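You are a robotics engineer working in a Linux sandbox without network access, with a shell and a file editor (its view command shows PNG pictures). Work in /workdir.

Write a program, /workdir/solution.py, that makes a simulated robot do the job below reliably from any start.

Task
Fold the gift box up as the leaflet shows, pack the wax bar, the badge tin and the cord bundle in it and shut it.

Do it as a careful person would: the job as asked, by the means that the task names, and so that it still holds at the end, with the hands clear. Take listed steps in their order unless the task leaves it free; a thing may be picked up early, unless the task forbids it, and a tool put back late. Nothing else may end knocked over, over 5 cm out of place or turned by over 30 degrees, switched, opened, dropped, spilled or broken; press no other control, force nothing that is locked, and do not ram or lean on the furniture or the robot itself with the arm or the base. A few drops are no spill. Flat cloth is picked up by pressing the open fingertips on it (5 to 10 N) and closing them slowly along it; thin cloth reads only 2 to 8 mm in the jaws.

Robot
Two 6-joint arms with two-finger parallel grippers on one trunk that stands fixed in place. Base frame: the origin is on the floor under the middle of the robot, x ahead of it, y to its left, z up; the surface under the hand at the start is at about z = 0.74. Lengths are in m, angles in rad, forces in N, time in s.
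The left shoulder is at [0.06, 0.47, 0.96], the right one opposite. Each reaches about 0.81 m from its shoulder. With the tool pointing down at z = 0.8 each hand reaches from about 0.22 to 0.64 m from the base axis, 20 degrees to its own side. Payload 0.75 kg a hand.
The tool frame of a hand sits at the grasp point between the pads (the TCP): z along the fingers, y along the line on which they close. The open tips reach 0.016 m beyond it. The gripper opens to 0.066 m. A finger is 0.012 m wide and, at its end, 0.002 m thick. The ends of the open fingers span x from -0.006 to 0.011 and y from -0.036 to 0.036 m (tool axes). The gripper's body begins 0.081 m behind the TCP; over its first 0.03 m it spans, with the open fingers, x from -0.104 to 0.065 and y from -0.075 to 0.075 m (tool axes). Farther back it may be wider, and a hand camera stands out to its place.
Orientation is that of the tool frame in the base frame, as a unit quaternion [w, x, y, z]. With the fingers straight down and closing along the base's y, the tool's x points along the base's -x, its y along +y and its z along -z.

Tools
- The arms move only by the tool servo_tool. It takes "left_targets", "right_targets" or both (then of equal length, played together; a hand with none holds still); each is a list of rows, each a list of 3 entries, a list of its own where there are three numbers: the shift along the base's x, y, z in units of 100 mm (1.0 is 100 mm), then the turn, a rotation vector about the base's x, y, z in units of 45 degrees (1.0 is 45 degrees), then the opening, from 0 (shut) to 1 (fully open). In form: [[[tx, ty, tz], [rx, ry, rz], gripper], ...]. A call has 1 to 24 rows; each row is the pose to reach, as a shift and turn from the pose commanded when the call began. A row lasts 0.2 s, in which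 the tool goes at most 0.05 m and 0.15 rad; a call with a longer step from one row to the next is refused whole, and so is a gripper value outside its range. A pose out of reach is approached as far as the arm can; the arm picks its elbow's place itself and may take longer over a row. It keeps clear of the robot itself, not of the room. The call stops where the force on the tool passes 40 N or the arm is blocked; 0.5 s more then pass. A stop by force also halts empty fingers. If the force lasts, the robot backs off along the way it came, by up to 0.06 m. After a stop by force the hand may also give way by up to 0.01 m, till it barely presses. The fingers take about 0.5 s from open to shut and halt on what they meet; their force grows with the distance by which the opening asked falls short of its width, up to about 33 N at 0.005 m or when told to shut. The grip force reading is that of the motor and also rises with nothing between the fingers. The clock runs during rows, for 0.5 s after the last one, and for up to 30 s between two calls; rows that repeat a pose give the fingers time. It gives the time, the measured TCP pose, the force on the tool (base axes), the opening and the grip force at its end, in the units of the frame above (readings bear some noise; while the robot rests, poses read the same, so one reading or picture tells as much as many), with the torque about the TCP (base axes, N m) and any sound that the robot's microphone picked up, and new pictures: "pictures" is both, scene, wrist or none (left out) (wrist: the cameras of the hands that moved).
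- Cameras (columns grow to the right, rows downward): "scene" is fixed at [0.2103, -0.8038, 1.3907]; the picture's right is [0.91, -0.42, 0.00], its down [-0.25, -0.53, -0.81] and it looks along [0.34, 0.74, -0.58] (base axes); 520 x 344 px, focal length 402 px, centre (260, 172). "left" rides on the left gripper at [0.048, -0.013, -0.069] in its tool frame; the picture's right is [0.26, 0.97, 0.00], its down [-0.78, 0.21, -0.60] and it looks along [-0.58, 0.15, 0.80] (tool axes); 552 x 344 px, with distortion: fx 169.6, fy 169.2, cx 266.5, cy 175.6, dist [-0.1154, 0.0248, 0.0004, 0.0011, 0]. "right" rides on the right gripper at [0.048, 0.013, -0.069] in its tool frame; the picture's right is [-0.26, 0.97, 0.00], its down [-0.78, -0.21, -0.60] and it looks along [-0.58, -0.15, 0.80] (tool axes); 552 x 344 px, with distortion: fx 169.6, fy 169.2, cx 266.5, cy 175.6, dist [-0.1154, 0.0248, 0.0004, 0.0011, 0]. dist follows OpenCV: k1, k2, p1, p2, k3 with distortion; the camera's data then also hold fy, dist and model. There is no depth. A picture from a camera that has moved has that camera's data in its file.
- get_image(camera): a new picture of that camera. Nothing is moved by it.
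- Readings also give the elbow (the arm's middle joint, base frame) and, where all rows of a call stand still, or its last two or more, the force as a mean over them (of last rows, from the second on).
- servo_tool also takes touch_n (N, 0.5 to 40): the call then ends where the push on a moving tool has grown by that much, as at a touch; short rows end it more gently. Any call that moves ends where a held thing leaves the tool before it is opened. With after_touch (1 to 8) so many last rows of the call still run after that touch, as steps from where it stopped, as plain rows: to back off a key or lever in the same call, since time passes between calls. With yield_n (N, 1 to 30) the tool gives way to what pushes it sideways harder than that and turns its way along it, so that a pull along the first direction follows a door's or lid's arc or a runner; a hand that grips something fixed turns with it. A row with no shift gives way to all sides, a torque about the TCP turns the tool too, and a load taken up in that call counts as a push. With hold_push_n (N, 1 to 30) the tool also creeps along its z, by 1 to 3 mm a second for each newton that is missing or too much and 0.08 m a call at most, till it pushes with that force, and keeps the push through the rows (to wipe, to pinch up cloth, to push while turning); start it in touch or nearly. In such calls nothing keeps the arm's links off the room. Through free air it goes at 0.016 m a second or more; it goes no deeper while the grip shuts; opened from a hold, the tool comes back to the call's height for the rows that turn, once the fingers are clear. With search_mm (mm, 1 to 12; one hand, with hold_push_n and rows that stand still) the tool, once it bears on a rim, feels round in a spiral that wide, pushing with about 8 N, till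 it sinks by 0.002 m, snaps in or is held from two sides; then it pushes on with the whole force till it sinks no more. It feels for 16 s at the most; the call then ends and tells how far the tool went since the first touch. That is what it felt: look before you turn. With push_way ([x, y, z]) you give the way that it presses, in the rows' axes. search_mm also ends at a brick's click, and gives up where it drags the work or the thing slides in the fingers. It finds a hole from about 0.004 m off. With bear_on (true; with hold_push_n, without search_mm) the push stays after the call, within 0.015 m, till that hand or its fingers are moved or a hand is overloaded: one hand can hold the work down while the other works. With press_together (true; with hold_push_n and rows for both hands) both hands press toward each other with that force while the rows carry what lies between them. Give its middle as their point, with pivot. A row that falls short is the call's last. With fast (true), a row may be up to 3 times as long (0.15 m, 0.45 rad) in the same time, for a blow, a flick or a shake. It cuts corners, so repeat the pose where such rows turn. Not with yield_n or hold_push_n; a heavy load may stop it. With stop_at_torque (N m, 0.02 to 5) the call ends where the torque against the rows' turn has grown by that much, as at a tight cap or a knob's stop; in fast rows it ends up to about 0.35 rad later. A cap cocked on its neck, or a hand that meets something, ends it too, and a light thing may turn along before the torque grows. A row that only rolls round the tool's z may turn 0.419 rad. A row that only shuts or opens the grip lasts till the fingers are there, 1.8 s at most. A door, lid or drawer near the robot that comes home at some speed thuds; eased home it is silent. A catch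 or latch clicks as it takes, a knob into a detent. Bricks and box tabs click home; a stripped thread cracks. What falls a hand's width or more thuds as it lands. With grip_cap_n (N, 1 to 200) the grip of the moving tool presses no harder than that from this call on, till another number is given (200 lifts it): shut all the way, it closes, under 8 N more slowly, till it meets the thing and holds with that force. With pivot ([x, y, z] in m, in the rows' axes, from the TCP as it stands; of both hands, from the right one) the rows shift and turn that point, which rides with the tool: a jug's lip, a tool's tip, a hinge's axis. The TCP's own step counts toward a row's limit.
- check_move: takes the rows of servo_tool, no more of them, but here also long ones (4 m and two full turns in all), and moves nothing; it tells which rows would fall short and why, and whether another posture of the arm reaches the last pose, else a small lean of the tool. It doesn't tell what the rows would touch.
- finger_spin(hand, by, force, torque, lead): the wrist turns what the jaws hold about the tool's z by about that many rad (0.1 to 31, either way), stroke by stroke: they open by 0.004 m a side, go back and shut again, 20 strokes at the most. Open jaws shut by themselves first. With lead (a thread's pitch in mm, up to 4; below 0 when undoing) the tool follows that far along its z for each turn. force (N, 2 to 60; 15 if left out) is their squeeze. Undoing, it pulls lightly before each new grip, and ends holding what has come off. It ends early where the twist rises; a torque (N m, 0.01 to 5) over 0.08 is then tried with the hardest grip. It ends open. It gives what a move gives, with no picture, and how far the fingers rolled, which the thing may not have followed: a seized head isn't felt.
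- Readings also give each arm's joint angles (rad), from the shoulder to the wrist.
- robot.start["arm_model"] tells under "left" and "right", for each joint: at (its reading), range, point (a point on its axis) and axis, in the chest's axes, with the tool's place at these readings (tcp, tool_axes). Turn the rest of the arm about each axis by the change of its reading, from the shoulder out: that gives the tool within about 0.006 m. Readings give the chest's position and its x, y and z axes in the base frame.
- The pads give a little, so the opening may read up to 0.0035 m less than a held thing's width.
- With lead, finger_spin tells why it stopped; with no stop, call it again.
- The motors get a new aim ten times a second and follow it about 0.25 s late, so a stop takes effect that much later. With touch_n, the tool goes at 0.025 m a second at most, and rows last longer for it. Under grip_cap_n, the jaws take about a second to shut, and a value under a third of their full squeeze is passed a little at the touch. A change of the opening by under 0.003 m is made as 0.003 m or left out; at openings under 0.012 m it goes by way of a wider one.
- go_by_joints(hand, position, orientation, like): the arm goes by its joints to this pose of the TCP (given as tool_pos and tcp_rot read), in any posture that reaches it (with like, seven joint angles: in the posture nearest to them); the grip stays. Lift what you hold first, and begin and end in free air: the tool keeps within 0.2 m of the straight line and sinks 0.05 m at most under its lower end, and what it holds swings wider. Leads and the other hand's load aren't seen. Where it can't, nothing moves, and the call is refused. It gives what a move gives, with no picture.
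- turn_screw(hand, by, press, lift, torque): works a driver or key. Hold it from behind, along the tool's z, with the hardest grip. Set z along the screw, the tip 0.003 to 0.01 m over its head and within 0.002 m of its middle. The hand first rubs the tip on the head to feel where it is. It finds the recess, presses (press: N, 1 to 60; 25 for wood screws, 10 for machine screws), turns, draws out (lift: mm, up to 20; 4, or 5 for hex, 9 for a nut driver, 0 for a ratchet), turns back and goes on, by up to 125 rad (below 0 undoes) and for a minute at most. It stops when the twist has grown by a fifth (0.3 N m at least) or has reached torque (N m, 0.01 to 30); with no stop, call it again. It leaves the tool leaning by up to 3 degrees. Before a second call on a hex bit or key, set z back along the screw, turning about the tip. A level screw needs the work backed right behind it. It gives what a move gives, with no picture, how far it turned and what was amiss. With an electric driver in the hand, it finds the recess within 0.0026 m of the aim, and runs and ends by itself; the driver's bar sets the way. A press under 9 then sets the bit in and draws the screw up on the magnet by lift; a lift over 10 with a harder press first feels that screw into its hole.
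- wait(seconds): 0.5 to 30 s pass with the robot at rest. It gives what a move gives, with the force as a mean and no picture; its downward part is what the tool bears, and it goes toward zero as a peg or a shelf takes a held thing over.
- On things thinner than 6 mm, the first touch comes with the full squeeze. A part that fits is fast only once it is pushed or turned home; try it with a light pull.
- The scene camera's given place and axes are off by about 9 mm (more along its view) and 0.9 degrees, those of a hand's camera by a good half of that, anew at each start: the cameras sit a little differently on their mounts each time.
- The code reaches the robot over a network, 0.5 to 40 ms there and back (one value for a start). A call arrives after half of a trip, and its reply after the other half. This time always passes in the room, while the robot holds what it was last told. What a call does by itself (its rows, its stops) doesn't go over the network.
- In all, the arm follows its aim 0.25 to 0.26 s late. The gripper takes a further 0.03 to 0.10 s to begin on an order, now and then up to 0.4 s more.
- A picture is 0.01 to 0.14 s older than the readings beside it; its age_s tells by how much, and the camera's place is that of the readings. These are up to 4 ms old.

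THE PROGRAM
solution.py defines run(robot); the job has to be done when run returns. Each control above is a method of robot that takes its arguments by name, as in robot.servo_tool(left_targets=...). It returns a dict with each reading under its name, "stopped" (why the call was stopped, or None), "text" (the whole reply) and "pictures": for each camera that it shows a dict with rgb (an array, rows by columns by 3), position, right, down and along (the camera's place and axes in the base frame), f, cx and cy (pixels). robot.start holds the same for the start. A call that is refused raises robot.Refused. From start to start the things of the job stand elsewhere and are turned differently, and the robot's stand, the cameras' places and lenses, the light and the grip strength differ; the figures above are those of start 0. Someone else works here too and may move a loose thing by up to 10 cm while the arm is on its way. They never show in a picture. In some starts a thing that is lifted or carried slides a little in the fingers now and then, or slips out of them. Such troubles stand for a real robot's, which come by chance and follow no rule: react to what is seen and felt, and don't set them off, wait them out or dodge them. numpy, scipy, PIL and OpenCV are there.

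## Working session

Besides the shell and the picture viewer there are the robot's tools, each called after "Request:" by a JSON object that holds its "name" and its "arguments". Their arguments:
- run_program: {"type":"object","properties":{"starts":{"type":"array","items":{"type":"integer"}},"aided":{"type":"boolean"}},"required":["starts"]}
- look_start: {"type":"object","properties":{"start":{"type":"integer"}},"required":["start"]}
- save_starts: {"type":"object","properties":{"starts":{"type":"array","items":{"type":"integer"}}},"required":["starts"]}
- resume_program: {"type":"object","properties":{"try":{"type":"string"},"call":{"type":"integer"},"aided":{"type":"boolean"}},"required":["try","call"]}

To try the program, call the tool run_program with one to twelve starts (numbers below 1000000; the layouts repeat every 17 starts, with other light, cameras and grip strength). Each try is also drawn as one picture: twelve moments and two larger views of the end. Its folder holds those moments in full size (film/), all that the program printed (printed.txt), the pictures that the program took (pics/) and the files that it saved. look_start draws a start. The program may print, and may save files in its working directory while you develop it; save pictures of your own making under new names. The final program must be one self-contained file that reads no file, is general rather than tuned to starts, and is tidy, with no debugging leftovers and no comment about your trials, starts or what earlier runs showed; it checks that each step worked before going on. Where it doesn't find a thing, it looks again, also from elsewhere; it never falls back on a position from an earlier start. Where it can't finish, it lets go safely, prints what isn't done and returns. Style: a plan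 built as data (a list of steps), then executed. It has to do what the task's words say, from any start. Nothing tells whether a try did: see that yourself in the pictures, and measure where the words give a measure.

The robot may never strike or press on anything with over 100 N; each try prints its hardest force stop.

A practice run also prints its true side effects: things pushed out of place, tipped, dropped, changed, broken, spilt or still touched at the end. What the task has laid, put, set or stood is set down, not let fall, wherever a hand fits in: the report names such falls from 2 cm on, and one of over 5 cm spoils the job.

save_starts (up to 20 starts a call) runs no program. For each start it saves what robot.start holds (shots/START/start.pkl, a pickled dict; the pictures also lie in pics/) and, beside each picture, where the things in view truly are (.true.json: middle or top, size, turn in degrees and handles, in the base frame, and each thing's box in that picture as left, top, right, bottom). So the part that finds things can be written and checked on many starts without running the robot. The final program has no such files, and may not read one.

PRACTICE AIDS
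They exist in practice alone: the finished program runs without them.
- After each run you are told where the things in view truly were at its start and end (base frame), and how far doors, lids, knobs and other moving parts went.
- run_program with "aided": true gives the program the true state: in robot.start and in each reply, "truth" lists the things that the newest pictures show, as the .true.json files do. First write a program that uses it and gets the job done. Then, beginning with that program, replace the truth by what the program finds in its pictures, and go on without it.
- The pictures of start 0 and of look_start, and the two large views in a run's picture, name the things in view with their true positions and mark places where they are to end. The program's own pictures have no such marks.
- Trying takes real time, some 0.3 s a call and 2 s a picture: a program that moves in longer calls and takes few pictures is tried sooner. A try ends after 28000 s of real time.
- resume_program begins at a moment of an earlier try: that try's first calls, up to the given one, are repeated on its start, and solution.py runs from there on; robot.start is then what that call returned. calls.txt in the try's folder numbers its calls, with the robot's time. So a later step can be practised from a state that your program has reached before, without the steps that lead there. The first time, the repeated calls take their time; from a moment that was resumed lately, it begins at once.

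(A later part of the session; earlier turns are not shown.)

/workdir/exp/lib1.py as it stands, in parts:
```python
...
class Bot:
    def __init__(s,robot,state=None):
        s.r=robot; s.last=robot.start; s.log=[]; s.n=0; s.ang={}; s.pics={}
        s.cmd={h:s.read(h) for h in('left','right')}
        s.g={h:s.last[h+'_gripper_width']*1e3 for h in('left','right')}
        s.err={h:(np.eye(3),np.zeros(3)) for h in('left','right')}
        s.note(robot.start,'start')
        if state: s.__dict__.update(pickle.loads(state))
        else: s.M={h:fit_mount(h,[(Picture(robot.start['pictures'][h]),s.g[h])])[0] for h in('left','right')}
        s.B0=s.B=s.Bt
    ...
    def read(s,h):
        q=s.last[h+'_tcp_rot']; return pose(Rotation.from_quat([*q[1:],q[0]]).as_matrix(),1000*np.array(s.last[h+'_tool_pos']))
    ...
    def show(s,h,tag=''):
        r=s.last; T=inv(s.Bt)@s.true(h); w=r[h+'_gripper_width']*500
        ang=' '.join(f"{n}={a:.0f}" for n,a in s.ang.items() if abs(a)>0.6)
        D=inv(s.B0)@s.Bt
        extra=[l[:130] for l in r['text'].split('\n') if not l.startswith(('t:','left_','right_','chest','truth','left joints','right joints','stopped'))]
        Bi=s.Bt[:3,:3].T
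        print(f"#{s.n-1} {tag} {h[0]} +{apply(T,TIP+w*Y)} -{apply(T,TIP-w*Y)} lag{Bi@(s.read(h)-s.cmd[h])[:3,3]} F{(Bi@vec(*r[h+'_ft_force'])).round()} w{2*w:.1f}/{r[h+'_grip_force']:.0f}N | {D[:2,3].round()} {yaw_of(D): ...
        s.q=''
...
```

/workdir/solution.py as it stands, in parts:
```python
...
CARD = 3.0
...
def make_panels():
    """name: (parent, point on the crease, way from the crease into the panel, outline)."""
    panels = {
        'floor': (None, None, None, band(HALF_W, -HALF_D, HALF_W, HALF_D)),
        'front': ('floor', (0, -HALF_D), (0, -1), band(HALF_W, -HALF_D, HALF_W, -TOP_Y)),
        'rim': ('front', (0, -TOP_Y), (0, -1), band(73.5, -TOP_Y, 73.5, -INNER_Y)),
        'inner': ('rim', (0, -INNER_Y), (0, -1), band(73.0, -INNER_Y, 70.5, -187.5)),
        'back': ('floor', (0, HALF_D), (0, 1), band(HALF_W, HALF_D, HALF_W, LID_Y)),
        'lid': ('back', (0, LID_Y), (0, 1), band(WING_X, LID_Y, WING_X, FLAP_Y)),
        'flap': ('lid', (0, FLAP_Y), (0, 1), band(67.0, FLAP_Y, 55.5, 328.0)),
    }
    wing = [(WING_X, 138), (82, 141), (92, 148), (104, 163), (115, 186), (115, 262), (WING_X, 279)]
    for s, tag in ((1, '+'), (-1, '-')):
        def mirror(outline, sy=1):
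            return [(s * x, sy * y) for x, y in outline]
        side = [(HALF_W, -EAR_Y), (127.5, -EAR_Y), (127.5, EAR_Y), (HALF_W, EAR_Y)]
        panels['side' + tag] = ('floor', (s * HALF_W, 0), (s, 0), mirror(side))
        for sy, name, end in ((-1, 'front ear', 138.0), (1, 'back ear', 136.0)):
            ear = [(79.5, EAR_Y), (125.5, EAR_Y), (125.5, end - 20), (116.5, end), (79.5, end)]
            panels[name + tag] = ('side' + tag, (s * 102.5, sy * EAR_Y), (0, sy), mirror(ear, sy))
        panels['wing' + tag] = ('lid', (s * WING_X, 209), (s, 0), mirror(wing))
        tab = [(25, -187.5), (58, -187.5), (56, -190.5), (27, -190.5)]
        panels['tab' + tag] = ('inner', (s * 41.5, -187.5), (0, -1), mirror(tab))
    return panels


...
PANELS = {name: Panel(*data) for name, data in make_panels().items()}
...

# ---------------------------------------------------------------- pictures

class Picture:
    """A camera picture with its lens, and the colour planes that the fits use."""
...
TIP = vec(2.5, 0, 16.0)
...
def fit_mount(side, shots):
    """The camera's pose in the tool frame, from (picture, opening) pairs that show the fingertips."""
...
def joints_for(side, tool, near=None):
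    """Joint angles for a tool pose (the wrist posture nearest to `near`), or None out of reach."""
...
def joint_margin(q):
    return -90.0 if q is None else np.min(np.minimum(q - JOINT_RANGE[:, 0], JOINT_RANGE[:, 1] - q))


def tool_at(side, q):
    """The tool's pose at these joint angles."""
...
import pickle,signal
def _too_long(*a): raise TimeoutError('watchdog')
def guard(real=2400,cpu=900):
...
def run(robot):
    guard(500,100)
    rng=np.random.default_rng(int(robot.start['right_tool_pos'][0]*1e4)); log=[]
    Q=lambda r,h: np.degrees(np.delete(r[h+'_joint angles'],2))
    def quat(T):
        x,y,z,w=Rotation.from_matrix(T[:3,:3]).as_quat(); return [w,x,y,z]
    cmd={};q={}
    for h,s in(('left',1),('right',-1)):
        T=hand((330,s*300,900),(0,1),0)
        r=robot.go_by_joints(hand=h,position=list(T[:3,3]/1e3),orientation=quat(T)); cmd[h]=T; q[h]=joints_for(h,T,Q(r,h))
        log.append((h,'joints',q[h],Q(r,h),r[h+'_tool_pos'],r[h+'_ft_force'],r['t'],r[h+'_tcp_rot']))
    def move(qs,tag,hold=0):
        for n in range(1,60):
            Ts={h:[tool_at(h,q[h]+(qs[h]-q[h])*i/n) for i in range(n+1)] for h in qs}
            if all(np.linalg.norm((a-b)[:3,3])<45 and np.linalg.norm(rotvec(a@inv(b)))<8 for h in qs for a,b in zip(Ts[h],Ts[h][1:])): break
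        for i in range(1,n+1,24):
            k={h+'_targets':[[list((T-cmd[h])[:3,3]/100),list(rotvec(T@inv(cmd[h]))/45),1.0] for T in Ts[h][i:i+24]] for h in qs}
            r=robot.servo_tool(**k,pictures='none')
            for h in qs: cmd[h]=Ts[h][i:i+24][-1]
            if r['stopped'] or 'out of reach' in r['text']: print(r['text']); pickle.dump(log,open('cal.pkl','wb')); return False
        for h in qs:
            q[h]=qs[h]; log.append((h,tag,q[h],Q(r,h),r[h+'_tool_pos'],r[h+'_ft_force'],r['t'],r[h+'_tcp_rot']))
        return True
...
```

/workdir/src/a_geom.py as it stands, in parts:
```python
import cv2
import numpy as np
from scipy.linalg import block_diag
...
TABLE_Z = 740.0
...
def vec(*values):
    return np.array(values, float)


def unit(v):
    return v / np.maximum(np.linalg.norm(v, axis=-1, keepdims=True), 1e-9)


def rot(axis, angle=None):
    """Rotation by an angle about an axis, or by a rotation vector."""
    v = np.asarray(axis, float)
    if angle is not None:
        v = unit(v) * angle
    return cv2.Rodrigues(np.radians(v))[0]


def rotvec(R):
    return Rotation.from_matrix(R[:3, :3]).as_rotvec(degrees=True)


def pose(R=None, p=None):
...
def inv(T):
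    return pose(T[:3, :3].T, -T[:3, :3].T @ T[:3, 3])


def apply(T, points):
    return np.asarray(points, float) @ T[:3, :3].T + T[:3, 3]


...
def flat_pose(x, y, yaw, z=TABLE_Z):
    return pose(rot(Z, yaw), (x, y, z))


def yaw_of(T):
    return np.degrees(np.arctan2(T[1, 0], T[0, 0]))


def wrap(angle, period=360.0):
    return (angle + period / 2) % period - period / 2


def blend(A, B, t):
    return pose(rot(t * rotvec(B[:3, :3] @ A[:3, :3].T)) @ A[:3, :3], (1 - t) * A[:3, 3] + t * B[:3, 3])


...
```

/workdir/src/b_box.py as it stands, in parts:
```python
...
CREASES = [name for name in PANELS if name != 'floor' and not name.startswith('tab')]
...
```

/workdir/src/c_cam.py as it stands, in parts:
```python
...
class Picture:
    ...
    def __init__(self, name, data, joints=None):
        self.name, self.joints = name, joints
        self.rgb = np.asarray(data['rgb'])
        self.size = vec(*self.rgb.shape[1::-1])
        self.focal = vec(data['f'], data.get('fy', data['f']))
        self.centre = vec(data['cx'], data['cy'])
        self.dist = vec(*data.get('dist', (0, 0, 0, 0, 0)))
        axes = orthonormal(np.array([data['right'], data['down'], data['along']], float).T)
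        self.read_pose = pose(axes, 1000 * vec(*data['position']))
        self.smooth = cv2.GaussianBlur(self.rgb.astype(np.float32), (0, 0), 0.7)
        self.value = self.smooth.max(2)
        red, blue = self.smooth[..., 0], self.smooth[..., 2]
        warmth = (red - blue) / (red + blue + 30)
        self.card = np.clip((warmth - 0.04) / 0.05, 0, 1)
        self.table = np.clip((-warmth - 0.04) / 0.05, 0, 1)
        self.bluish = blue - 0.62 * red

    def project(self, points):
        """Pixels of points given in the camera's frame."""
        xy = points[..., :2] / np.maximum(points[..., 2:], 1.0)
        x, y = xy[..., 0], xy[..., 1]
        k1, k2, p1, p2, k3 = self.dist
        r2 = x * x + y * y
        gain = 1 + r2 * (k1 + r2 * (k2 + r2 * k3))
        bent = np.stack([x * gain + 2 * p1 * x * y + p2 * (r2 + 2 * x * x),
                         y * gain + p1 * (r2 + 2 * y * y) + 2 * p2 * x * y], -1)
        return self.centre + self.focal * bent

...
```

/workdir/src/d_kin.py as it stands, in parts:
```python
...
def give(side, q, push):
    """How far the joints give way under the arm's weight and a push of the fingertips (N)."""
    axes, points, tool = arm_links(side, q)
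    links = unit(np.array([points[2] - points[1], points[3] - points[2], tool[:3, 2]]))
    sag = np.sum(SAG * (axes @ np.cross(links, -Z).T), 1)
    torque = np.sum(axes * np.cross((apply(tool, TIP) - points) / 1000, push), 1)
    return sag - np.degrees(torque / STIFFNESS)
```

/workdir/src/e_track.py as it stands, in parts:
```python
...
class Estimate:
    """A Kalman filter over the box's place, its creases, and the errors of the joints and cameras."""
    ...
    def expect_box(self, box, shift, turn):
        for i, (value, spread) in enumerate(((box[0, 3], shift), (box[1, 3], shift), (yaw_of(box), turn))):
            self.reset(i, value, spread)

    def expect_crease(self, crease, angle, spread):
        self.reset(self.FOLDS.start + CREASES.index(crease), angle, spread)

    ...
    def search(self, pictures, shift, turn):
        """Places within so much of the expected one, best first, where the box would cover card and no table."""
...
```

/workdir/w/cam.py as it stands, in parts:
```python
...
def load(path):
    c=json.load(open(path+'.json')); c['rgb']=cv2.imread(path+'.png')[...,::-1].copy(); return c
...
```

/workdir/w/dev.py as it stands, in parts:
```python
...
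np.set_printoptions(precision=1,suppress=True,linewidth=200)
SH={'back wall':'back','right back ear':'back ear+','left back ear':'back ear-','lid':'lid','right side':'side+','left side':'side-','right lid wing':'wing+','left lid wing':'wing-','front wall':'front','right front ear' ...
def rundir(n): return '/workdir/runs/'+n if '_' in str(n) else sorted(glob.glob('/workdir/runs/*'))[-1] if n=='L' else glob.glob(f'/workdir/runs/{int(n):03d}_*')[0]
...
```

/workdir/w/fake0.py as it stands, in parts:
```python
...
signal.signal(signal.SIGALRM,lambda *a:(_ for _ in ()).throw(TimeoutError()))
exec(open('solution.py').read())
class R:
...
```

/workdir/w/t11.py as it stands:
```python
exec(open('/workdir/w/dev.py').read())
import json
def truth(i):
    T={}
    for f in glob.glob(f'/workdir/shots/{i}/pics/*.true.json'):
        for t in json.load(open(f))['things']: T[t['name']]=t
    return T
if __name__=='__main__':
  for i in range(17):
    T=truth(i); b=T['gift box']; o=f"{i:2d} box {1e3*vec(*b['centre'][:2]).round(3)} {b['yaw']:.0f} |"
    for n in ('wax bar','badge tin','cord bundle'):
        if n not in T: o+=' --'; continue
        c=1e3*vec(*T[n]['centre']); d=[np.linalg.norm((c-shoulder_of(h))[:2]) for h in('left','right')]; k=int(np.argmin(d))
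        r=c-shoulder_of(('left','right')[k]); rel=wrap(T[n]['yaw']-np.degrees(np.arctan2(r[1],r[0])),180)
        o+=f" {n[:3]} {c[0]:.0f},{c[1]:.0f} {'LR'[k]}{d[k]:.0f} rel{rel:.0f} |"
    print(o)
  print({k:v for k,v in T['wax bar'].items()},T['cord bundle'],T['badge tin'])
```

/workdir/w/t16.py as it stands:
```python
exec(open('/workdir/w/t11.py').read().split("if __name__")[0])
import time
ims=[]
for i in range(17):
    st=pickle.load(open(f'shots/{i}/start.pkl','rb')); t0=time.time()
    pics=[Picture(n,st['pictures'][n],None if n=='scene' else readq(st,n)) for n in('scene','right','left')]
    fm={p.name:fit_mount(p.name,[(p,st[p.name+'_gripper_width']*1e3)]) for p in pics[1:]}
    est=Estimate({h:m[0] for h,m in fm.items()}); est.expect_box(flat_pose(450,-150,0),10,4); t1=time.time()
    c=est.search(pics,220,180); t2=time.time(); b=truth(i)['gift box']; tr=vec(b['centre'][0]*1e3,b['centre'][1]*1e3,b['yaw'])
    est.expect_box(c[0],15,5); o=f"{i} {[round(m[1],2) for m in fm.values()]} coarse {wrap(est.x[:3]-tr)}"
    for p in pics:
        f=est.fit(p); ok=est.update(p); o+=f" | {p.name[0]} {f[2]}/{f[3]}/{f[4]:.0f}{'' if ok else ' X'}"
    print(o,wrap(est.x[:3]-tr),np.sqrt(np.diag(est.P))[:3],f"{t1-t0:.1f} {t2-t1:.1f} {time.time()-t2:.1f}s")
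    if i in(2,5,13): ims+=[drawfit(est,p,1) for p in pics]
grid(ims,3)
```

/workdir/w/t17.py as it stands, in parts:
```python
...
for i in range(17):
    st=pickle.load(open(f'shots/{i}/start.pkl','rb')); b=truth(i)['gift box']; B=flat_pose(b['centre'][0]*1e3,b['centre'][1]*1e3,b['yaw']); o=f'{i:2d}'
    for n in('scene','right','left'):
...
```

```bash
cd /workdir && python3 - <<'P'
s=open('src/c_cam.py').read()
a=s.index("        self.smooth = cv2"); b=s.index("    def project")
s=s[:a]+'''        smooth = cv2.GaussianBlur(self.rgb.astype(np.float32), (0, 0), 0.7) + 8
        self.value = smooth.max(2) - 8
        robot = smooth[(self.value > 15) & (self.value < max(60, np.percentile(self.value, 3)))]
        self.colour = smooth / np.median(robot / robot[:, 1:2], 0)  # white balance on the robot's grey
        red, blue = self.colour[..., 0], self.colour[..., 2]
        warmth = np.log(red / blue)
        self.card = np.clip((warmth - 0.08) / 0.08, 0, 1) * (self.value > 35)
        self.table = np.clip((-warmth - 0.08) / 0.08, 0, 1) * (self.value > 35)
        self.bluish = blue - 0.72 * red

'''+s[b:]
open('src/c_cam.py','w').write(s)
P
timeout 500 python3 w/t16.py | cut -d' ' -f1,4- 
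```

```text
0 coarse [-11.  -2.  -2.] | s 292/0/1 | r 210/1/3 | l 99/0/5 [ 5.   4.  -0.2] [3.3 2.6 0.4] 0.1 3.1 0.9s
1 coarse [ 1. -1. -1.] | s 294/1/0 | r 224/7/1 | l 53/9/5 [-0.4  2.   0. ] [3.5 3.7 0.5] 0.1 2.7 1.0s
2 coarse [-1. -3. -4.] | s 295/0/3 | r 246/2/5 | l 107/1/1 [ 6.9 -0.3  0.1] [2.8 2.1 0.5] 0.1 2.6 0.9s
3 coarse [11.  4. -1.] | s 277/1/8 | r 243/4/2 | l 78/4/1 [-3.4 -1.2 -0.3] [2.7 2.4 0.4] 0.1 2.9 1.0s
4 coarse [  2. -21.   3.] | s 244/5/3 | r 234/12/10 | l 85/4/2 [ 6.6  0.3 -0.2] [3.  2.9 0.5] 0.1 3.1 1.1s
5 coarse [ 7. -3.  3.] | s 295/1/3 | r 237/4/5 | l 80/0/2 [-1.4 -0.1  0.4] [3.  2.6 0.4] 0.1 3.0 0.9s
6 coarse [ 4. -3.  0.] | s 288/2/0 | r 253/5/8 | l 109/2/2 [ 3.7  2.6 -0.1] [3.  2.9 0.4] 0.1 2.9 0.9s
7 coarse [ 8. -3. -7.] | s 290/4/6 | r 271/1/7 | l 125/0/2 [ 3.8 -0.7 -0.2] [2.8 2.4 0.4] 0.1 2.8 0.9s
8 coarse [-6. 11. -2.] | s 299/0/2 | r 236/4/3 | l 78/1/2 [4.3 2.  0.2] [3.5 2.9 0.5] 0.1 2.8 0.9s
9 coarse [11.  1. -3.] | s 287/0/2 | r 232/2/2 | l 78/3/14 [ 2.7 -0.4 -0.2] [3.  3.1 0.5] 0.1 2.7 0.9s
10 coarse [-9.  5.  0.] | s 297/1/3 | r 236/3/7 | l 76/1/3 [ 6.3 -2.  -0.5] [3.  2.6 0.4] 0.1 2.6 0.8s
11 coarse [ 13. -35.   2.] | s 264/4/9 | r 246/4/4 | l 0/0/0 X [ 1.7  0.8 -0.1] [3.4 3.2 0.5] 0.1 2.5 0.8s
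12 coarse [-4. -3.  0.] | s 241/1/5 | r 241/3/11 | l 144/0/5 [-0.  -5.3 -0.6] [3.  2.3 0.4] 0.1 2.5 0.8s
13 coarse [ -5. -11.   0.] | s 293/3/4 | r 245/20/3 | l 112/0/4 [-0.4 -3.7 -0.3] [2.8 2.5 0.5] 0.1 2.8 0.9s
14 coarse [-1. 13.  3.] | s 282/5/2 | r 259/3/1 | l 0/0/0 X [0.5 1.6 0.3] [3.3 3.2 0.4] 0.1 2.8 1.0s
15 coarse [-13. -24.   2.] | s 291/3/5 | r 263/1/2 | l 66/2/2 [ 0.7 -4.6  0.7] [2.6 2.3 0.4] 0.1 2.8 0.9s
16 coarse [32.  2.  1.] | s 292/0/4 | r 244/3/10 | l 65/9/7 [ 8.  -7.2 -0.7] [3.2 3.1 0.5] 0.1 2.9 0.9s
```

```bash
cd /workdir && cat > src/f_arm.py <<'P'
# ---------------------------------------------------------------- moving an arm

OPEN = 65.9
NO_PUSH = np.zeros(3)
Stop = namedtuple('Stop', 'pose opening push', defaults=(None, None, None))  # None: stays as it is


class Trouble(Exception):
    """A step did not go as it should."""


def grip_pose(point, toward, lean=0.0, roll=0.0, ahead=0.0):
    """The tool with its fingertips at a point and its body leaning `toward` a level direction.

    With roll 0 or 180 the jaws close along that direction, and the point lies so far `ahead` of their middle.
    """
    toward = unit(vec(toward[0], toward[1], 0))
    tilt = rot(np.cross(Z, toward), lean)
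    R = tilt @ rot(Z, roll) @ np.array([np.cross(Z, toward), toward, -Z]).T
    return pose(R, vec(*point) - ahead * tilt @ toward - R @ TIP)


def tip_of(tool):
    return apply(tool, TIP)


def raised(tool, height):
    return pose(p=height * Z) @ tool


def ease(side, poses):
    """How far (degrees) a run of tool poses stays from the joints' limits and from a stretched wrist."""
    qs = [joints_for(side, tool) for tool in poses]
    if any(q is None for q in qs) or np.abs(np.diff(qs, axis=0)).max(initial=0) > 180:
        return -90.0
    return min(min(joint_margin(q), q[4] - 8) for q in qs)


class Arm:
    """Moves one hand to true poses: allows for the joints' reading errors, sag and friction."""

    def __init__(self, robot, side):
        self.robot, self.side = robot, side
        self.estimate = None
        self.read(robot.start)
        self.aim_joints, self.aim_opening = self.joints, self.opening
        self.push, self.trim, self.heading = NO_PUSH, np.zeros(6), np.zeros(6)
        self.sent = None

    def read(self, reply):
        q = np.degrees(np.delete(reply[self.side + '_joint angles'], 2))
        finer = joints_for(self.side, pose(tool_at(self.side, q)[:3, :3], 1000 * vec(*reply[self.side + '_tool_pos'])), q)
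        self.joints = q if finer is None or np.abs(finer - q).max() > 0.5 else finer
        self.opening = 1000 * reply[self.side + '_gripper_width']
        self.grip = reply[self.side + '_grip_force']
        self.force = vec(*reply[self.side + '_ft_force'])

    @property
    def offsets(self):
        return self.estimate.offsets(self.side)

    @property
    def tool(self):
        return tool_at(self.side, self.joints + self.offsets)

    @property
    def aim(self):
        return tool_at(self.side, self.aim_joints + self.offsets)

    def synchronise(self):
        """Give the arm a command that is known exactly, where it stands."""
        self.sent = tool_at(self.side, self.aim_joints - give(self.side, self.aim_joints, NO_PUSH))
        x, y, z, w = Rotation.from_matrix(self.sent[:3, :3]).as_quat()
        self.read(self.robot.go_by_joints(hand=self.side, position=list(self.sent[:3, 3] / 1000), orientation=[w, x, y, z]))
        self.exact = True

    def send(self, rows, pictures='none', **options):
        """Play rows of (joints, opening, push)."""
        for first in range(0, len(rows), 24):
            targets = []
            for q, opening, push in rows[first:first + 24]:
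                self.heading = np.clip(self.heading + (q - self.aim_joints) / 0.15, -1, 1)
                self.aim_joints, self.aim_opening, self.push = q, opening, push
                command = tool_at(self.side, q + self.trim - give(self.side, q, push) + 0.85 * FRICTION * self.heading)
                shift, turn = (command - self.sent)[:3, 3], rotvec(command @ inv(self.sent))
                targets.append([list(shift / 100), list(turn / 45), float(np.clip(opening / OPEN, 0, 1))])
            reply = self.robot.servo_tool(**{self.side + '_targets': targets}, pictures=pictures, **options)
            self.sent = command
            self.read(reply)
            short = re.search('out of reach|fell short|falls short', reply['text'])
            if reply['stopped'] or short:
                self.aim_joints, self.aim_opening, self.push = self.joints, self.opening, NO_PUSH
                self.trim, self.heading, self.exact = np.zeros(6), np.zeros(6), False
                self.sent = tool_at(self.side, self.joints - give(self.side, self.joints, NO_PUSH))
                raise Trouble(f"the {self.side} arm halted: {reply['stopped'] or short.group()}")
        return reply

    def rows(self, stops, speed, turn):
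        rows, q = [], self.aim_joints + self.offsets
        last = Stop(self.aim, self.aim_opening, self.push)
        for stop in stops:
            stop = Stop(*(old if new is None else new for old, new in zip(last, stop)))
            count = int(max(np.linalg.norm(tip_of(stop.pose) - tip_of(last.pose)) / speed,
                            np.linalg.norm(rotvec(stop.pose @ inv(last.pose))) / turn,
                            np.linalg.norm(stop.push - last.push) / 10)) + 1
            for t in np.arange(1, count + 1) / count:
                q = joints_for(self.side, blend(last.pose, stop.pose, t, TIP), q)
                if joint_margin(q) < -2:
                    raise Trouble(f'a pose is out of the {self.side} arm\'s reach')
                rows.append((q - self.offsets, (1 - t) * last.opening + t * stop.opening, (1 - t) * last.push + t * stop.push))
            last = stop
        return rows

    def follow(self, *stops, speed=25.0, turn=5.5, **options):
        """Go through the stops; speed (mm) and turn (degrees) are for each fifth of a second."""
        return self.send(self.rows(stops, speed, turn), **options)

    def travel(self, target, opening=None, height=90.0):
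        """Go to a pose with the fingertips at least so high over the table on the way."""
        def up(tool):
            return raised(tool, max(TABLE_Z + height - tip_of(tool)[2], 0))

        start, end = up(self.aim), up(target)
        if tip_of(start)[2] > tip_of(self.aim)[2] + 1:
            self.follow(Stop(start, push=NO_PUSH))
        if not self.exact:
            self.synchronise()
        q0, q1 = self.aim_joints + self.offsets, joints_for(self.side, end)
        if joint_margin(q1) < -2:
            raise Trouble(f'a pose is out of the {self.side} arm\'s reach')
        stops, count = [], int(np.abs(q1 - q0).max() / 12) + 1
        for t in np.arange(1, count + 1) / count:
            tool = tool_at(self.side, q0 + t * (q1 - q0))
            level = raised(tool, (1 - t) * tip_of(start)[2] + t * tip_of(end)[2] - tip_of(tool)[2])
            stops.append(Stop(level if joint_margin(joints_for(self.side, level, q0 + t * (q1 - q0))) > 0 else tool, opening))
        self.trim = self.trim / 2
        self.follow(*stops, Stop(target), speed=32, turn=6.2)

    def settle(self, within=1.0):
        """In free air: trim the command till the fingertips are where they are meant to be."""
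        for _ in range(3):
            if np.linalg.norm(tip_of(self.tool) - tip_of(self.aim)) < within:
                return
            error = np.clip(self.aim_joints - self.joints, -1.5, 1.5)
            self.trim = self.trim + error
            self.heading = np.clip(self.heading + error / 0.15, -1, 1)
            self.follow(Stop(), Stop())

    def press(self, target, force):
        """Set the fingertips down and bear on them with so many newtons."""
        self.follow(Stop(target), Stop(push=-force * Z), speed=4)
        for _ in range(4):
            missing = force - self.force[2]
            if abs(missing) < 3:
                return
            self.follow(Stop(push=self.push - 0.8 * missing * Z))
        if self.force[2] < 0.5 * force:
            raise Trouble(f'the {self.side} hand found nothing to press on')

    def wait(self, seconds):
        self.read(self.robot.wait(seconds=seconds))

    def pictures(self, which='wrist'):
        reply = self.follow(Stop(), pictures=which)
        return [Picture(name, data, self.joints) for name, data in reply['pictures'].items()]
P
cat > src/g_job.py <<'P'
# ---------------------------------------------------------------- the job

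SET = 0.58  # share of a held bend that a crease keeps
REACH = {'side': 51.0, 'inner': 55.0, 'flap': 43.0, 'wing': 43.0}  # from a flap's crease to its free edge


def cosd(angle):
    return np.cos(np.radians(angle))


def sind(angle):
    return np.sin(np.radians(angle))


def jaw_opening(length, inset, lean, angle):
    """With one fingertip `inset` behind a crease: the opening at which the other finger holds the flap at this angle."""
    lead = angle - lean
    by_pad = inset * cosd(lean) + length * (cosd(lead) - 0.087 * sind(lead)) + CARD / 2
    by_tip = (inset * sind(angle) + CARD / 2) / max(sind(lead), 0.5)
    return max(by_pad, by_tip, 12.0)


def fork_stroke(length, rest, goal):
    """For a flap at this rest angle: the inset, the pressing force, (lean, opening) stops, and the angle reached."""
    if rest < 10:
        inset = min((OPEN - length + 5) / 2, 14)
        return inset, 22, [(-2.8, OPEN)] + [(lean, length + 1.5) for lean in (-2.8, -1.8, -0.8, 0.2, 2, 44)], 47
    inset = float(np.clip(OPEN - 6 - length * cosd(rest), 8, 20 if goal < 140 else 36))
    stops, angle = [(0, OPEN)], rest
    for lean in np.arange(0, 49, 6.0):
        stops.append((lean, min(jaw_opening(length, inset, lean, angle) - 2, OPEN)))
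        angle += min(6 + 6 * inset * cosd(lean) / (length * cosd(angle - lean)), 91 + lean - angle)
    angle -= 6
    if angle - lean > 50:
        for angle in np.linspace(angle, goal, 8)[1:]:
            tilt = lean - max(angle - 140, 0) * 0.6
            stops.append((tilt, jaw_opening(length, inset, tilt, angle)))
    return inset, 15, stops, angle


class Job:
    def __init__(self, robot):
        self.robot = robot
        self.arms = {side: Arm(robot, side) for side in ('right', 'left')}
        self.first = [Picture(name, robot.start['pictures'][name], self.arms[name].joints if name in self.arms else None)
                      for name in ('scene', 'right', 'left')]
        self.estimate = Estimate({p.name: fit_mount(p.name, [(p, self.arms[p.name].opening)])[0] for p in self.first[1:]})
        for arm in self.arms.values():
            arm.estimate = self.estimate
            arm.synchronise()

    @property
    def box(self):
        return self.estimate.box

    @property
    def angles(self):
        return self.estimate.angles

    # ------------------------------------------------------------ looking

    def refind(self, pictures, shift, turn):
        estimate = self.estimate
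        for place in estimate.search(pictures, shift, turn):
            before = estimate.x.copy(), estimate.P.copy()
            estimate.expect_box(place, 15, 5)
            if any([estimate.update(picture) for picture in pictures]):
                return True
            estimate.x, estimate.P = before
        return False

    def look(self, arm, which='wrist'):
        return any([self.estimate.update(picture) for picture in arm.pictures(which)])

    def find_box(self):
        self.estimate.expect_box(flat_pose(450, -150, 0), 15, 5)
        if not self.refind(self.first, 220, 180):
            raise Trouble('the box is not to be seen')
        lid_right = self.box[1, 1] < 0
        self.lid_arm, self.front_arm = (self.arms[s] for s in (('right', 'left') if lid_right else ('left', 'right')))
        self.near, self.far = '+-' if lid_right else '-+'

    def park(self, arm):
        out = 1 if arm.side == 'left' else -1
        arm.travel(grip_pose((330, 380 * out, TABLE_Z + 170), Y), OPEN, 150)

    def easiest(self, arm, options, poses):
        """The option whose poses suit the arm best."""
        def merit(option):
            run = poses(option)
            q = joints_for(arm.side, run[0])
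            return min(ease(arm.side, run), 15) - (9 if q is None else np.abs(q - arm.aim_joints).max() / 60)
        return max(options, key=merit)

    # ------------------------------------------------------------ moving the box

    def drag_box(self, arm, x, y):
        """Slide the flat blank with the fingertips pressed on its floor."""
        shift = vec(x, y, TABLE_Z) - apply(self.box, (0, 40, 0))
        if np.linalg.norm(shift[:2]) < 25:
            return
        shift[2] = 0

        def on_floor(height):
            return grip_pose(apply(self.box, (0, 0, CARD + height)), Y)
        arm.travel(on_floor(60), OPEN)
        self.look(arm)
        arm.follow(Stop(on_floor(6)))
        arm.press(on_floor(0), 12)
        arm.follow(Stop(pose(p=shift) @ arm.aim), speed=14)
        self.estimate.expect_box(pose(p=shift) @ self.box, 8, 3)
        arm.follow(Stop(push=NO_PUSH), Stop(raised(arm.aim, 90)))
        self.look(arm, 'both')

    def carry_box(self, arm, wall, target):
        """Slide the box to a place by a standing wall."""
        panel = PANELS[wall]

        def on_wall(box, height=0):
            return box @ grip_pose(panel.point + panel.way * 3 + (24 + height) * Z, panel.way, 0, roll)
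        roll = self.easiest(arm, (0, 180), lambda r: [b @ grip_pose(panel.point + 60 * Z, panel.way, 0, r) for b in (self.box, target)])
        arm.travel(on_wall(self.box, 50), 50)
        self.look(arm)
        arm.follow(Stop(on_wall(self.box)))
        arm.follow(Stop(opening=0), grip_cap_n=14)
        arm.follow(Stop(on_wall(target)), speed=16, turn=3)
        arm.settle(2)
        arm.follow(Stop(opening=50), Stop(raised(arm.aim, 55)), grip_cap_n=200)
        self.estimate.expect_box(target, 6, 3)
        self.look(arm, 'both')

    # ------------------------------------------------------------ folding

    def bend(self, crease):
        """A flap's angle to the panel that it is folded against."""
        return self.angles[crease] + (self.angles['rim'] if crease == 'inner' else 0)

    def fold(self, arm, crease, wanted, overbend=133, rolls=(0, 180)):
        """Raise a flap by strokes: one fingertip holds the blank down while the other finger levers the flap."""
        panel = PANELS['rim' if crease == 'inner' else crease]
        length = REACH[crease.rstrip('+-')]

        def fork(inset, lean, opening, height=0, roll=None):
            point = panel.point - inset * panel.way + (CARD / 2 + height) * Z
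            return self.box @ grip_pose(point, -panel.way, lean, chosen if roll is None else roll, opening / 2)
        chosen = self.easiest(arm, rolls, lambda r: [fork(12, lean, 50, 0, r) for lean in range(0, 49, 8)])
        for _ in range(7):
            arm.travel(fork(50, 0, OPEN, 75), OPEN, 75)
            self.look(arm)
            if self.bend(crease) >= wanted:
                return
            inset, force, stops, reached = fork_stroke(length, self.bend(crease), overbend)
            lean = stops[0][0]
            arm.follow(Stop(fork(inset, lean, OPEN, 62)), Stop(fork(inset, lean, OPEN, 8)))
            self.look(arm)
            arm.follow(Stop(fork(inset, lean, OPEN, 5)))
            arm.settle()
            arm.press(fork(inset, lean, OPEN), force)
            (lean, opening), *stops = stops[1:]
            arm.follow(Stop(fork(inset, lean, opening), opening), Stop(), speed=2)
            arm.follow(*(Stop(fork(inset, lean, opening), opening) for lean, opening in stops), speed=1.6 if False else 4, turn=4)
            arm.wait(12 if reached > 120 else 7)
            arm.follow(Stop(fork(inset, stops[-1][0], OPEN), OPEN), speed=5)
            arm.follow(Stop(push=NO_PUSH), Stop(raised(arm.aim, 50)))
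            self.estimate.expect_box(self.box, 6, 2)
            for name in ('rim', 'inner') if crease == 'inner' else (crease,):
                self.estimate.expect_crease(name, SET * reached / (2 if crease == 'inner' else 1), 12)
        raise Trouble(f'the {crease} does not stay up')
P
python3 - <<'P'
s=open('/workdir/src/a_geom.py').read()
s=s.replace("import cv2\n","import re\nfrom collections import namedtuple\n\nimport cv2\n",1)
s=s.replace('''def blend(A, B, t):
    return pose(rot(t * rotvec(B[:3, :3] @ A[:3, :3].T)) @ A[:3, :3], (1 - t) * A[:3, 3] + t * B[:3, 3])''','''def blend(A, B, t, point):
    """A pose between two others, with this point of their own frame on a straight line."""
    R = rot(t * rotvec(B[:3, :3] @ A[:3, :3].T)) @ A[:3, :3]
    return pose(R, (1 - t) * apply(A, point) + t * apply(B, point) - R @ point)''')
open('/workdir/src/a_geom.py','w').write(s)
P
cat > exp/devkit.py <<'P'
import pickle,signal,sys,copy,traceback,time
np.set_printoptions(precision=1,suppress=True,linewidth=220)
def _too_long(*a): raise TimeoutError('watchdog')
SH={'back wall':'back','right back ear':'back ear+','left back ear':'back ear-','lid':'lid','right side':'side+','left side':'side-','right lid wing':'wing+','left lid wing':'wing-','front wall':'front','right front ear':'front ear+','left front ear':'front ear-','wall top':'rim','inner wall':'inner','lid flap':'flap'}
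AB=lambda n: n.replace('front ear','fe').replace('back ear','be').replace('side','s').replace('wing','w')
class Spy:
    def __init__(s,r,n=0): s.r=r; s.start=r.start; s.n=n; s.ang={}; s.T={}; s.Bt=None; s.t=0; s.last={}; s.note(r.start); s.Refused=getattr(r,'Refused',Exception)
    def note(s,r):
        s.last=r; s.t=r.get('t',s.t); T={t['name']:t for t in r.get('truth',[])}; s.T.update(T)
        s.ang.update({SH[n[9:]]:t['now'] for n,t in T.items() if n[9:] in SH})
        if 'gift box' in T: b=T['gift box']; s.Bt=flat_pose(b['centre'][0]*1e3,b['centre'][1]*1e3,b['yaw']); s.tilt=b['tilt']; s.bz=b['centre'][2]*1e3-741.5
    def __getattr__(s,k):
        f=getattr(s.r,k)
        def g(**a):
            s.n+=1
            if s.n>3000: raise TimeoutError('too many calls')
            r=f(**a); s.note(r); return r
        return g
D=type('D',(),{})(); D.log=[]; D.verbose=1; D.shown={}
def _truth():
    sp=D.spy
    if sp.Bt is None: return ''
    ch={n:a for n,a in sp.ang.items() if abs(a-D.shown.get(n,0))>.9}; D.shown.update(ch)
    return f"| {sp.Bt[0,3]:.0f},{sp.Bt[1,3]:.0f},{yaw_of(sp.Bt):.0f}"+(f" tilt{sp.tilt} z{sp.bz:.0f}" if sp.tilt or abs(sp.bz)>1.2 else '')+' '+' '.join(f"{AB(n)}={a:.0f}" for n,a in ch.items())
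def _caller():
    f=sys._getframe(2); names=[]
    while f and 'self' in f.f_locals and not isinstance(f.f_locals['self'],Job) or f and 'self' not in f.f_locals:
        names.append(f.f_code.co_name); f=f.f_back
    return (f"{f.f_code.co_name}." if f else '')+(names[-1] if names else '')
def _show(arm,tag):
    B=inv(arm.estimate.box); T=B@arm.tool; w=arm.opening; r=D.spy.last
    extra=[l[:150] for l in r.get('text','').split('\n') if l and not l.startswith(('t:','left_','right_','chest','truth'))]
    e=apply(B,tip_of(arm.tool))-apply(B,tip_of(arm.aim)); F=B[:3,:3]@arm.force
    print(f"#{D.spy.n} {D.spy.t:.0f}s {tag} {arm.side[0]} [{' '.join('%.0f'%v for v in tip_of(T))}] L{np.degrees(np.arccos(min(1,-T[2,2]))):.0f} e[{' '.join('%.1f'%v for v in e)}] F[{' '.join('%.0f'%v for v in F)}] w{w:.1f}/{arm.grip:.0f}",_truth(),*extra)
_send,_wait,_update=Arm.send,Arm.wait,Estimate.update
def send(self,*a,**k):
    tag=_caller()
    try: r=_send(self,*a,**k)
    except Trouble: _show(self,tag+' HALT'); raise
    if k.get('pictures','none')=='none': _show(self,tag)
    return r
def wait(self,seconds): _wait(self,seconds); _show(self,'wait')
def update(self,p):
    x0,P0=self.x.copy(),self.P.copy(); f=self.fit(p); keep=self.fit; self.fit=lambda p: f
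    try: ok=_update(self,p)
    finally: del self.fit
    _keep(p,x0,P0,self)
    ang=' '.join(f"{AB(n)}={a:.0f}({D.spy.ang.get(n,0):.0f})" for n,a in self.angles.items() if abs(a-x0[34+CREASES.index(n)])>1 or abs(a-D.spy.ang.get(n,a))>3)
    err='' if D.spy.Bt is None else wrap(self.x[:3]-(*D.spy.Bt[:2,3],yaw_of(D.spy.Bt)))
    print(f"#{D.spy.n} look {p.name[0]} {f[2]}/{f[3]}/{f[4]:.0f}{'' if ok else ' REJECTED'} moved{wrap(self.x[:3]-x0[:3])} err{err} {ang}")
    return ok
def _keep(p,x0,P0,est):
    name=f'my_{D.spy.n:03d}_{p.name}.png'
    if not D.dry: cv2.imwrite(name,p.rgb[...,::-1])
    D.log.append(dict(n=D.spy.n,file=name,name=p.name,joints=p.joints,data={k:v for k,v in p._data.items() if k!='rgb'},x0=x0,P0=P0,x=est.x.copy(),P=est.P.copy(),mounts=est.mounts,ang=dict(D.spy.ang),Bt=D.spy.Bt,T=copy.deepcopy(D.spy.T)))
_pic=Picture.__init__
def pic_init(self,name,data,joints=None): _pic(self,name,data,joints); self._data=data
Arm.send,Arm.wait,Estimate.update,Picture.__init__=send,wait,update,pic_init
def snap(job,arm,which='both'):
    for p in arm.pictures(which): _keep(p,job.estimate.x.copy(),job.estimate.P.copy(),job.estimate)
    print(f'#{D.spy.n} snap',_truth())
def freeze(job):
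    def flat(o):
        if isinstance(o,Arm): return ('ARM',o.side)
        if isinstance(o,dict): return {k:flat(v) for k,v in o.items()}
        if hasattr(o,'__dict__') and type(o).__name__ in globals(): return ('OBJ',type(o).__name__,flat(o.__dict__))
        if isinstance(o,list): return [flat(v) for v in o]
        return o
    return pickle.dumps(dict(job=flat({k:v for k,v in job.__dict__.items() if k not in('robot','arms','estimate','first')}),est=job.estimate.__dict__,
        arms={s:{k:v for k,v in a.__dict__.items() if k not in('robot','estimate')} for s,a in job.arms.items()},n=D.spy.n,ang=D.spy.ang))
def thaw(state,robot):
    d=pickle.loads(state); job=Job.__new__(Job); job.robot=D.spy=Spy(robot,d['n']); D.spy.ang={**d['ang'],**D.spy.ang}; D.shown=dict(D.spy.ang)
    job.estimate=Estimate.__new__(Estimate); job.estimate.__dict__=d['est']; job.arms={}
    for s,v in d['arms'].items():
        a=job.arms[s]=Arm.__new__(Arm); a.__dict__=v; a.robot=job.robot; a.estimate=job.estimate
    def un(o):
        if isinstance(o,tuple) and o and isinstance(o[0],str) and o[0]=='ARM': return job.arms[o[1]]
        if isinstance(o,tuple) and o and isinstance(o[0],str) and o[0]=='OBJ': x=globals()[o[1]].__new__(globals()[o[1]]); x.__dict__=un(o[2]); return x
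        if isinstance(o,dict): return {k:un(v) for k,v in o.items()}
        if isinstance(o,list): return [un(v) for v in o]
        return o
    job.__dict__.update(un(d['job'])); return job
def dev_run(robot,steps,real=3600):
    """steps: list of (name, function of the job)"""
    signal.signal(signal.SIGALRM,_too_long); signal.alarm(real); signal.signal(signal.SIGVTALRM,_too_long); signal.setitimer(signal.ITIMER_VIRTUAL,900)
    D.dry=getattr(robot,'dry',False); states={}; t0=time.time()
    if STATE: job=thaw(STATE,robot); steps=steps[[n for n,_ in steps].index(FROM):]
    else: D.spy=Spy(robot); job=Job(D.spy)
    if D.dry: robot.attach(job)
    try:
        for name,f in steps:
            states[name]=(D.spy.n,freeze(job)); print(f'== {name} at call {D.spy.n}'); f(job)
        states['END']=(D.spy.n,freeze(job))
    except Exception as e: print('FAILED',''.join(traceback.format_exception(e)[-3:]))
    finally:
        signal.alarm(0)
        if not D.dry: pickle.dump(D.log,open('log.pkl','wb')); pickle.dump(states,open('states.pkl','wb'))
        print('END call',D.spy.n,f'real {time.time()-t0:.0f}s',' '.join(f"{AB(n)}={a:.0f}" for n,a in D.spy.ang.items()))
P
cat > build.sh <<'P'
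#!/bin/bash
# build.sh EXP [RUNDIR STEP [FROM]]
cd /workdir; cat src/[a-h]_*.py exp/devkit.py exp/$1.py > solution.py
python3 - "$@" >> solution.py <<'Q'
import sys,pickle
if len(sys.argv)>2:
    n,st=pickle.load(open(f'/workdir/runs/{sys.argv[2]}/states.pkl','rb'))[sys.argv[3]]
    print('STATE=',repr(st)); print('FROM=',repr(sys.argv[-1])); print('resume',sys.argv[2],'call',n,file=sys.stderr)
else: print('STATE=None')
Q
grep -n "while " src/*.py exp/$1.py | grep -v '#' | grep -v '"""'
P
cat > exp/f1.py <<'P'
def probe(j):
    a=j.arms['right']
    for roll,lean,tw in((0,0,X),(90,0,X),(270,0,X),(0,30,-X),(90,30,-X)):
        o=[]
        for x in (280,265,250,235,220):
            T=grip_pose((x,-200,745),tw,lean,roll)
            r=j.robot.check_move(right_targets=[[list((T-a.sent)[:3,3]/100),list(rotvec(T@inv(a.sent))/45),1.0]]); o.append(r['text'][:60] if x==220 else 'short' in r['text'])
        print(roll,lean,o)
def solo(j): return flat_pose(380,-220,172) if j.lid_arm.side=='right' else flat_pose(380,-250,-8)
R=lambda j:j.arms['right']
STEPS=[('find',lambda j:j.find_box()),('park',lambda j:j.park(j.arms['left'])),
 ('drag',lambda j:j.drag_box(R(j),375,-240)),
 ('side1',lambda j:j.fold(R(j),'side'+j.near,70)),
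 ('align',lambda j:j.carry_box(R(j),'side'+j.near,solo(j))),
 ('inner',lambda j:j.fold(R(j),'inner',18)),
 ('side2',lambda j:j.fold(R(j),'side'+j.far,70)),('probe',probe)]
def run(robot): dev_run(robot,STEPS,1500)
P
cat > w/dry.py <<'P'
import sys,pickle,os
os.chdir('/workdir'); exec(open('solution.py').read())
class Fake:
    dry=True
    class Refused(Exception): pass
    def __init__(s,i):
        s.start=pickle.load(open(f'shots/{i}/start.pkl','rb')); s.t=0; s.w={'left':66,'right':66}; s.job=None
        s.q={h:np.degrees(np.delete(s.start[h+'_joint angles'],2)) for h in s.w}; s.cmd={h:tool_at(h,s.q[h]) for h in s.w}
    def attach(s,job):
        s.job=job
        for h,a in job.arms.items(): s.cmd[h]=a.sent; s.q[h]=a.joints
        exec(open('/workdir/w/dryhooks.py').read(),globals())
    def reply(s,pics={}):
        d={'text':'','stopped':None,'t':s.t,'pictures':pics}
        for h in s.w:
            a=s.job and s.job.arms[h]; q=a.aim_joints if a else s.q[h]
            d.update({h+'_joint angles':np.insert(np.radians(q),2,0),h+'_tool_pos':tool_at(h,q)[:3,3]/1e3,h+'_ft_force':-a.push if a else [0,0,0],h+'_gripper_width':max(s.w[h],2.5)/1e3,h+'_grip_force':0})
        return d
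    def go_by_joints(s,hand,position,orientation):
        s.cmd[hand]=pose(Rotation.from_quat([*orientation[1:],orientation[0]]).as_matrix(),1e3*vec(*position)); s.t+=1.3; return s.reply()
    def servo_tool(s,pictures='none',**k):
        pics={}
        for h in s.w:
            if h+'_targets' not in k: continue
            rows=k[h+'_targets']; assert 1<=len(rows)<=24; C=last=s.cmd[h]
            for sh,tu,g in rows:
                T=pose(rot(45*vec(*tu))@C[:3,:3],C[:3,3]+100*vec(*sh))
                assert np.linalg.norm((T-last)[:3,3])<50 and np.linalg.norm(rotvec(T@inv(last)))<8.55,('row too long',(T-last)[:3,3],rotvec(T@inv(last)))
                last=T; s.w[h]=g*65.9; check(s,h,T)
            s.cmd[h]=last; s.t+=.2*len(rows)+.5
            if pictures in('wrist','both'): pics[h]=s.start['pictures'][h]
            if pictures in('scene','both'): pics['scene']=s.start['pictures']['scene']
        return s.reply(pics)
    def wait(s,seconds): s.t+=seconds; return s.reply()
    def check_move(s,**k): return {'text':''}
def boxpts(x,y,z): return [(a,b,c) for a in np.linspace(*x,3) for b in np.linspace(*y,3) for c in z]
BODY=np.array(boxpts((-28,28),(-75,75),(-72,-95))+boxpts((35,65),(-30,30),(-60,-88))+boxpts((-104,-35),(-28,28),(-80,-130))+boxpts((-30,30),(-30,30),(-160,-200,-230)))
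worst={}
def check(s,h,T):
    P=apply(T,BODY); o='left' if h=='right' else 'right'; tag=sys._getframe(2); 
    for what,v in (('table',P[:,2].min()-740),('slab',np.maximum(P[:,0]-185,P[:,2]-830).min()),('other',np.linalg.norm(P[:,None]-apply(s.cmd[o],BODY),axis=2).min()-25),('leaflet',680-P[:,0].max())):
        if v<8 and v<worst.get((what,D.spy.n),99): worst[what,D.spy.n]=round(v)
for i in sys.argv[1:]:
    worst.clear(); run(Fake(int(i))); print('close:',worst)
P
cat > w/dryhooks.py <<'P'
_look0=globals().setdefault('_look0',Job.look)
Job.look=lambda self,arm,which='wrist': bool(arm.pictures(which))
P
./build.sh f1; timeout 200 python3 w/dry.py 7 | cut -c1-150 | awk 'NR<45 || /==|FAIL|END|close|Error|File/'
```

```text
== find at call 2
#2 look s 290/4/6 moved[4.8 7.5 6.8] err 
#2 look r 271/1/7 moved[-9.3 -6.6  0.1] err 
#2 look l 125/0/2 moved[ 0.3  1.5 -0.1] err 
== park at call 2
#3 6s park.travel l [253 -602 171] L0 e[0.0 0.0 0.0] F[0 0 0] w65.9/0 
== drag at call 3
#4 8s drag_box.travel r [0 0 63] L0 e[0.0 0.0 0.0] F[0 0 0] w65.9/0 
#6 10s drag_box.follow r [0 0 9] L0 e[0.0 0.0 0.0] F[0 0 0] w65.9/0 
#7 11s drag_box.press r [0 0 3] L0 e[0.0 0.0 -0.0] F[0 0 12] w65.9/0 
#8 12s drag_box.follow r [27 -63 3] L0 e[0.0 0.0 0.0] F[0 0 12] w65.9/0 
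#9 14s drag_box.follow r [0 -0 93] L0 e[-0.0 -0.0 0.0] F[0 0 0] w65.9/0 
== side1 at call 10
#11 18s fold.travel r [59 -0 78] L0 e[0.0 -0.0 0.0] F[0 0 0] w65.9/0 
#13 20s fold.follow r [99 -0 9] L3 e[-0.0 -0.0 0.0] F[0 0 0] w65.9/0 
#15 22s fold.follow r [99 0 6] L3 e[0.0 0.0 -0.0] F[0 0 0] w65.9/0 
#16 23s fold.press r [99 0 1] L3 e[0.0 0.0 0.0] F[0 0 22] w65.9/0 
#17 24s fold.follow r [93 -0 2] L3 e[0.0 0.0 0.0] F[0 0 22] w52.5/0 
#18 28s fold.follow r [85 0 21] L44 e[0.0 0.0 -0.0] F[0 0 22] w52.5/0 
#19 35s wait r [85 0 21] L44 e[0.0 0.0 -0.0] F[0 0 22] w52.5/0 
#20 36s fold.follow r [90 0 26] L44 e[0.0 0.0 0.0] F[0 0 22] w65.9/0 
#21 38s fold.follow r [90 -0 76] L44 e[0.0 0.0 0.0] F[0 0 0] w65.9/0 
#22 40s fold.travel r [59 -0 78] L0 e[0.0 -0.0 0.0] F[0 0 0] w65.9/0 
#24 42s fold.follow r [95 -0 11] L0 e[-0.0 -0.0 0.0] F[0 0 0] w65.9/0 
#26 44s fold.follow r [95 0 8] L0 e[0.0 0.0 0.0] F[0 0 0] w65.9/0 
#27 45s fold.press r [95 -0 3] L0 e[-0.0 -0.0 -0.0] F[0 0 15] w65.9/0 
#28 46s fold.follow r [91 0 3] L0 e[0.0 0.0 0.0] F[0 0 15] w57.4/0 
#29 50s fold.follow r [77 0 19] L48 e[0.0 0.0 -0.0] F[0 0 15] w44.0/0 
#30 57s wait r [77 0 19] L48 e[0.0 0.0 -0.0] F[0 0 15] w44.0/0 
#31 58s fold.follow r [84 -0 27] L48 e[0.0 0.0 0.0] F[0 0 15] w65.9/0 
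#32 60s fold.follow r [84 -0 77] L48 e[0.0 0.0 0.0] F[0 0 0] w65.9/0 
#33 62s fold.travel r [59 -0 78] L0 e[0.0 -0.0 0.0] F[0 0 0] w65.9/0 
#35 64s fold.follow r [89 0 11] L0 e[-0.0 -0.0 0.0] F[0 0 0] w65.9/0 
#37 66s fold.follow r [89 0 8] L0 e[0.0 0.0 -0.0] F[0 0 0] w65.9/0 
#38 67s fold.press r [89 -0 3] L0 e[-0.0 -0.0 0.0] F[0 0 15] w65.9/0 
#39 69s fold.follow r [80 0 3] L0 e[0.0 0.0 0.0] F[0 0 15] w46.5/0 
#40 74s fold.follow r [62 0 9] L48 e[0.0 0.0 -0.0] F[0 0 15] w16.2/0 
#41 86s wait r [62 0 9] L48 e[0.0 0.0 -0.0] F[0 0 15] w16.2/0 
#42 87s fold.follow r [79 -0 27] L48 e[-0.0 -0.0 0.0] F[0 0 15] w65.9/0 
#43 89s fold.follow r [79 0 77] L48 e[0.0 0.0 0.0] F[0 0 0] w65.9/0 
#44 92s fold.travel r [59 -0 78] L0 e[0.0 -0.0 0.0] F[0 0 0] w65.9/0 
== align at call 45
#46 93s carry_box.travel r [59 -0 91] L0 e[0.0 -0.0 0.0] F[0 0 0] w65.9/0 
#47 94s carry_box.travel r [80 0 75] L0 e[0.0 0.0 -0.0] F[0 0 0] w50.0/0 
== inner at call 53
== side2 at call 66
== probe at call 101
END call 126 real 4s 
close: {('table', 96): 3}
```

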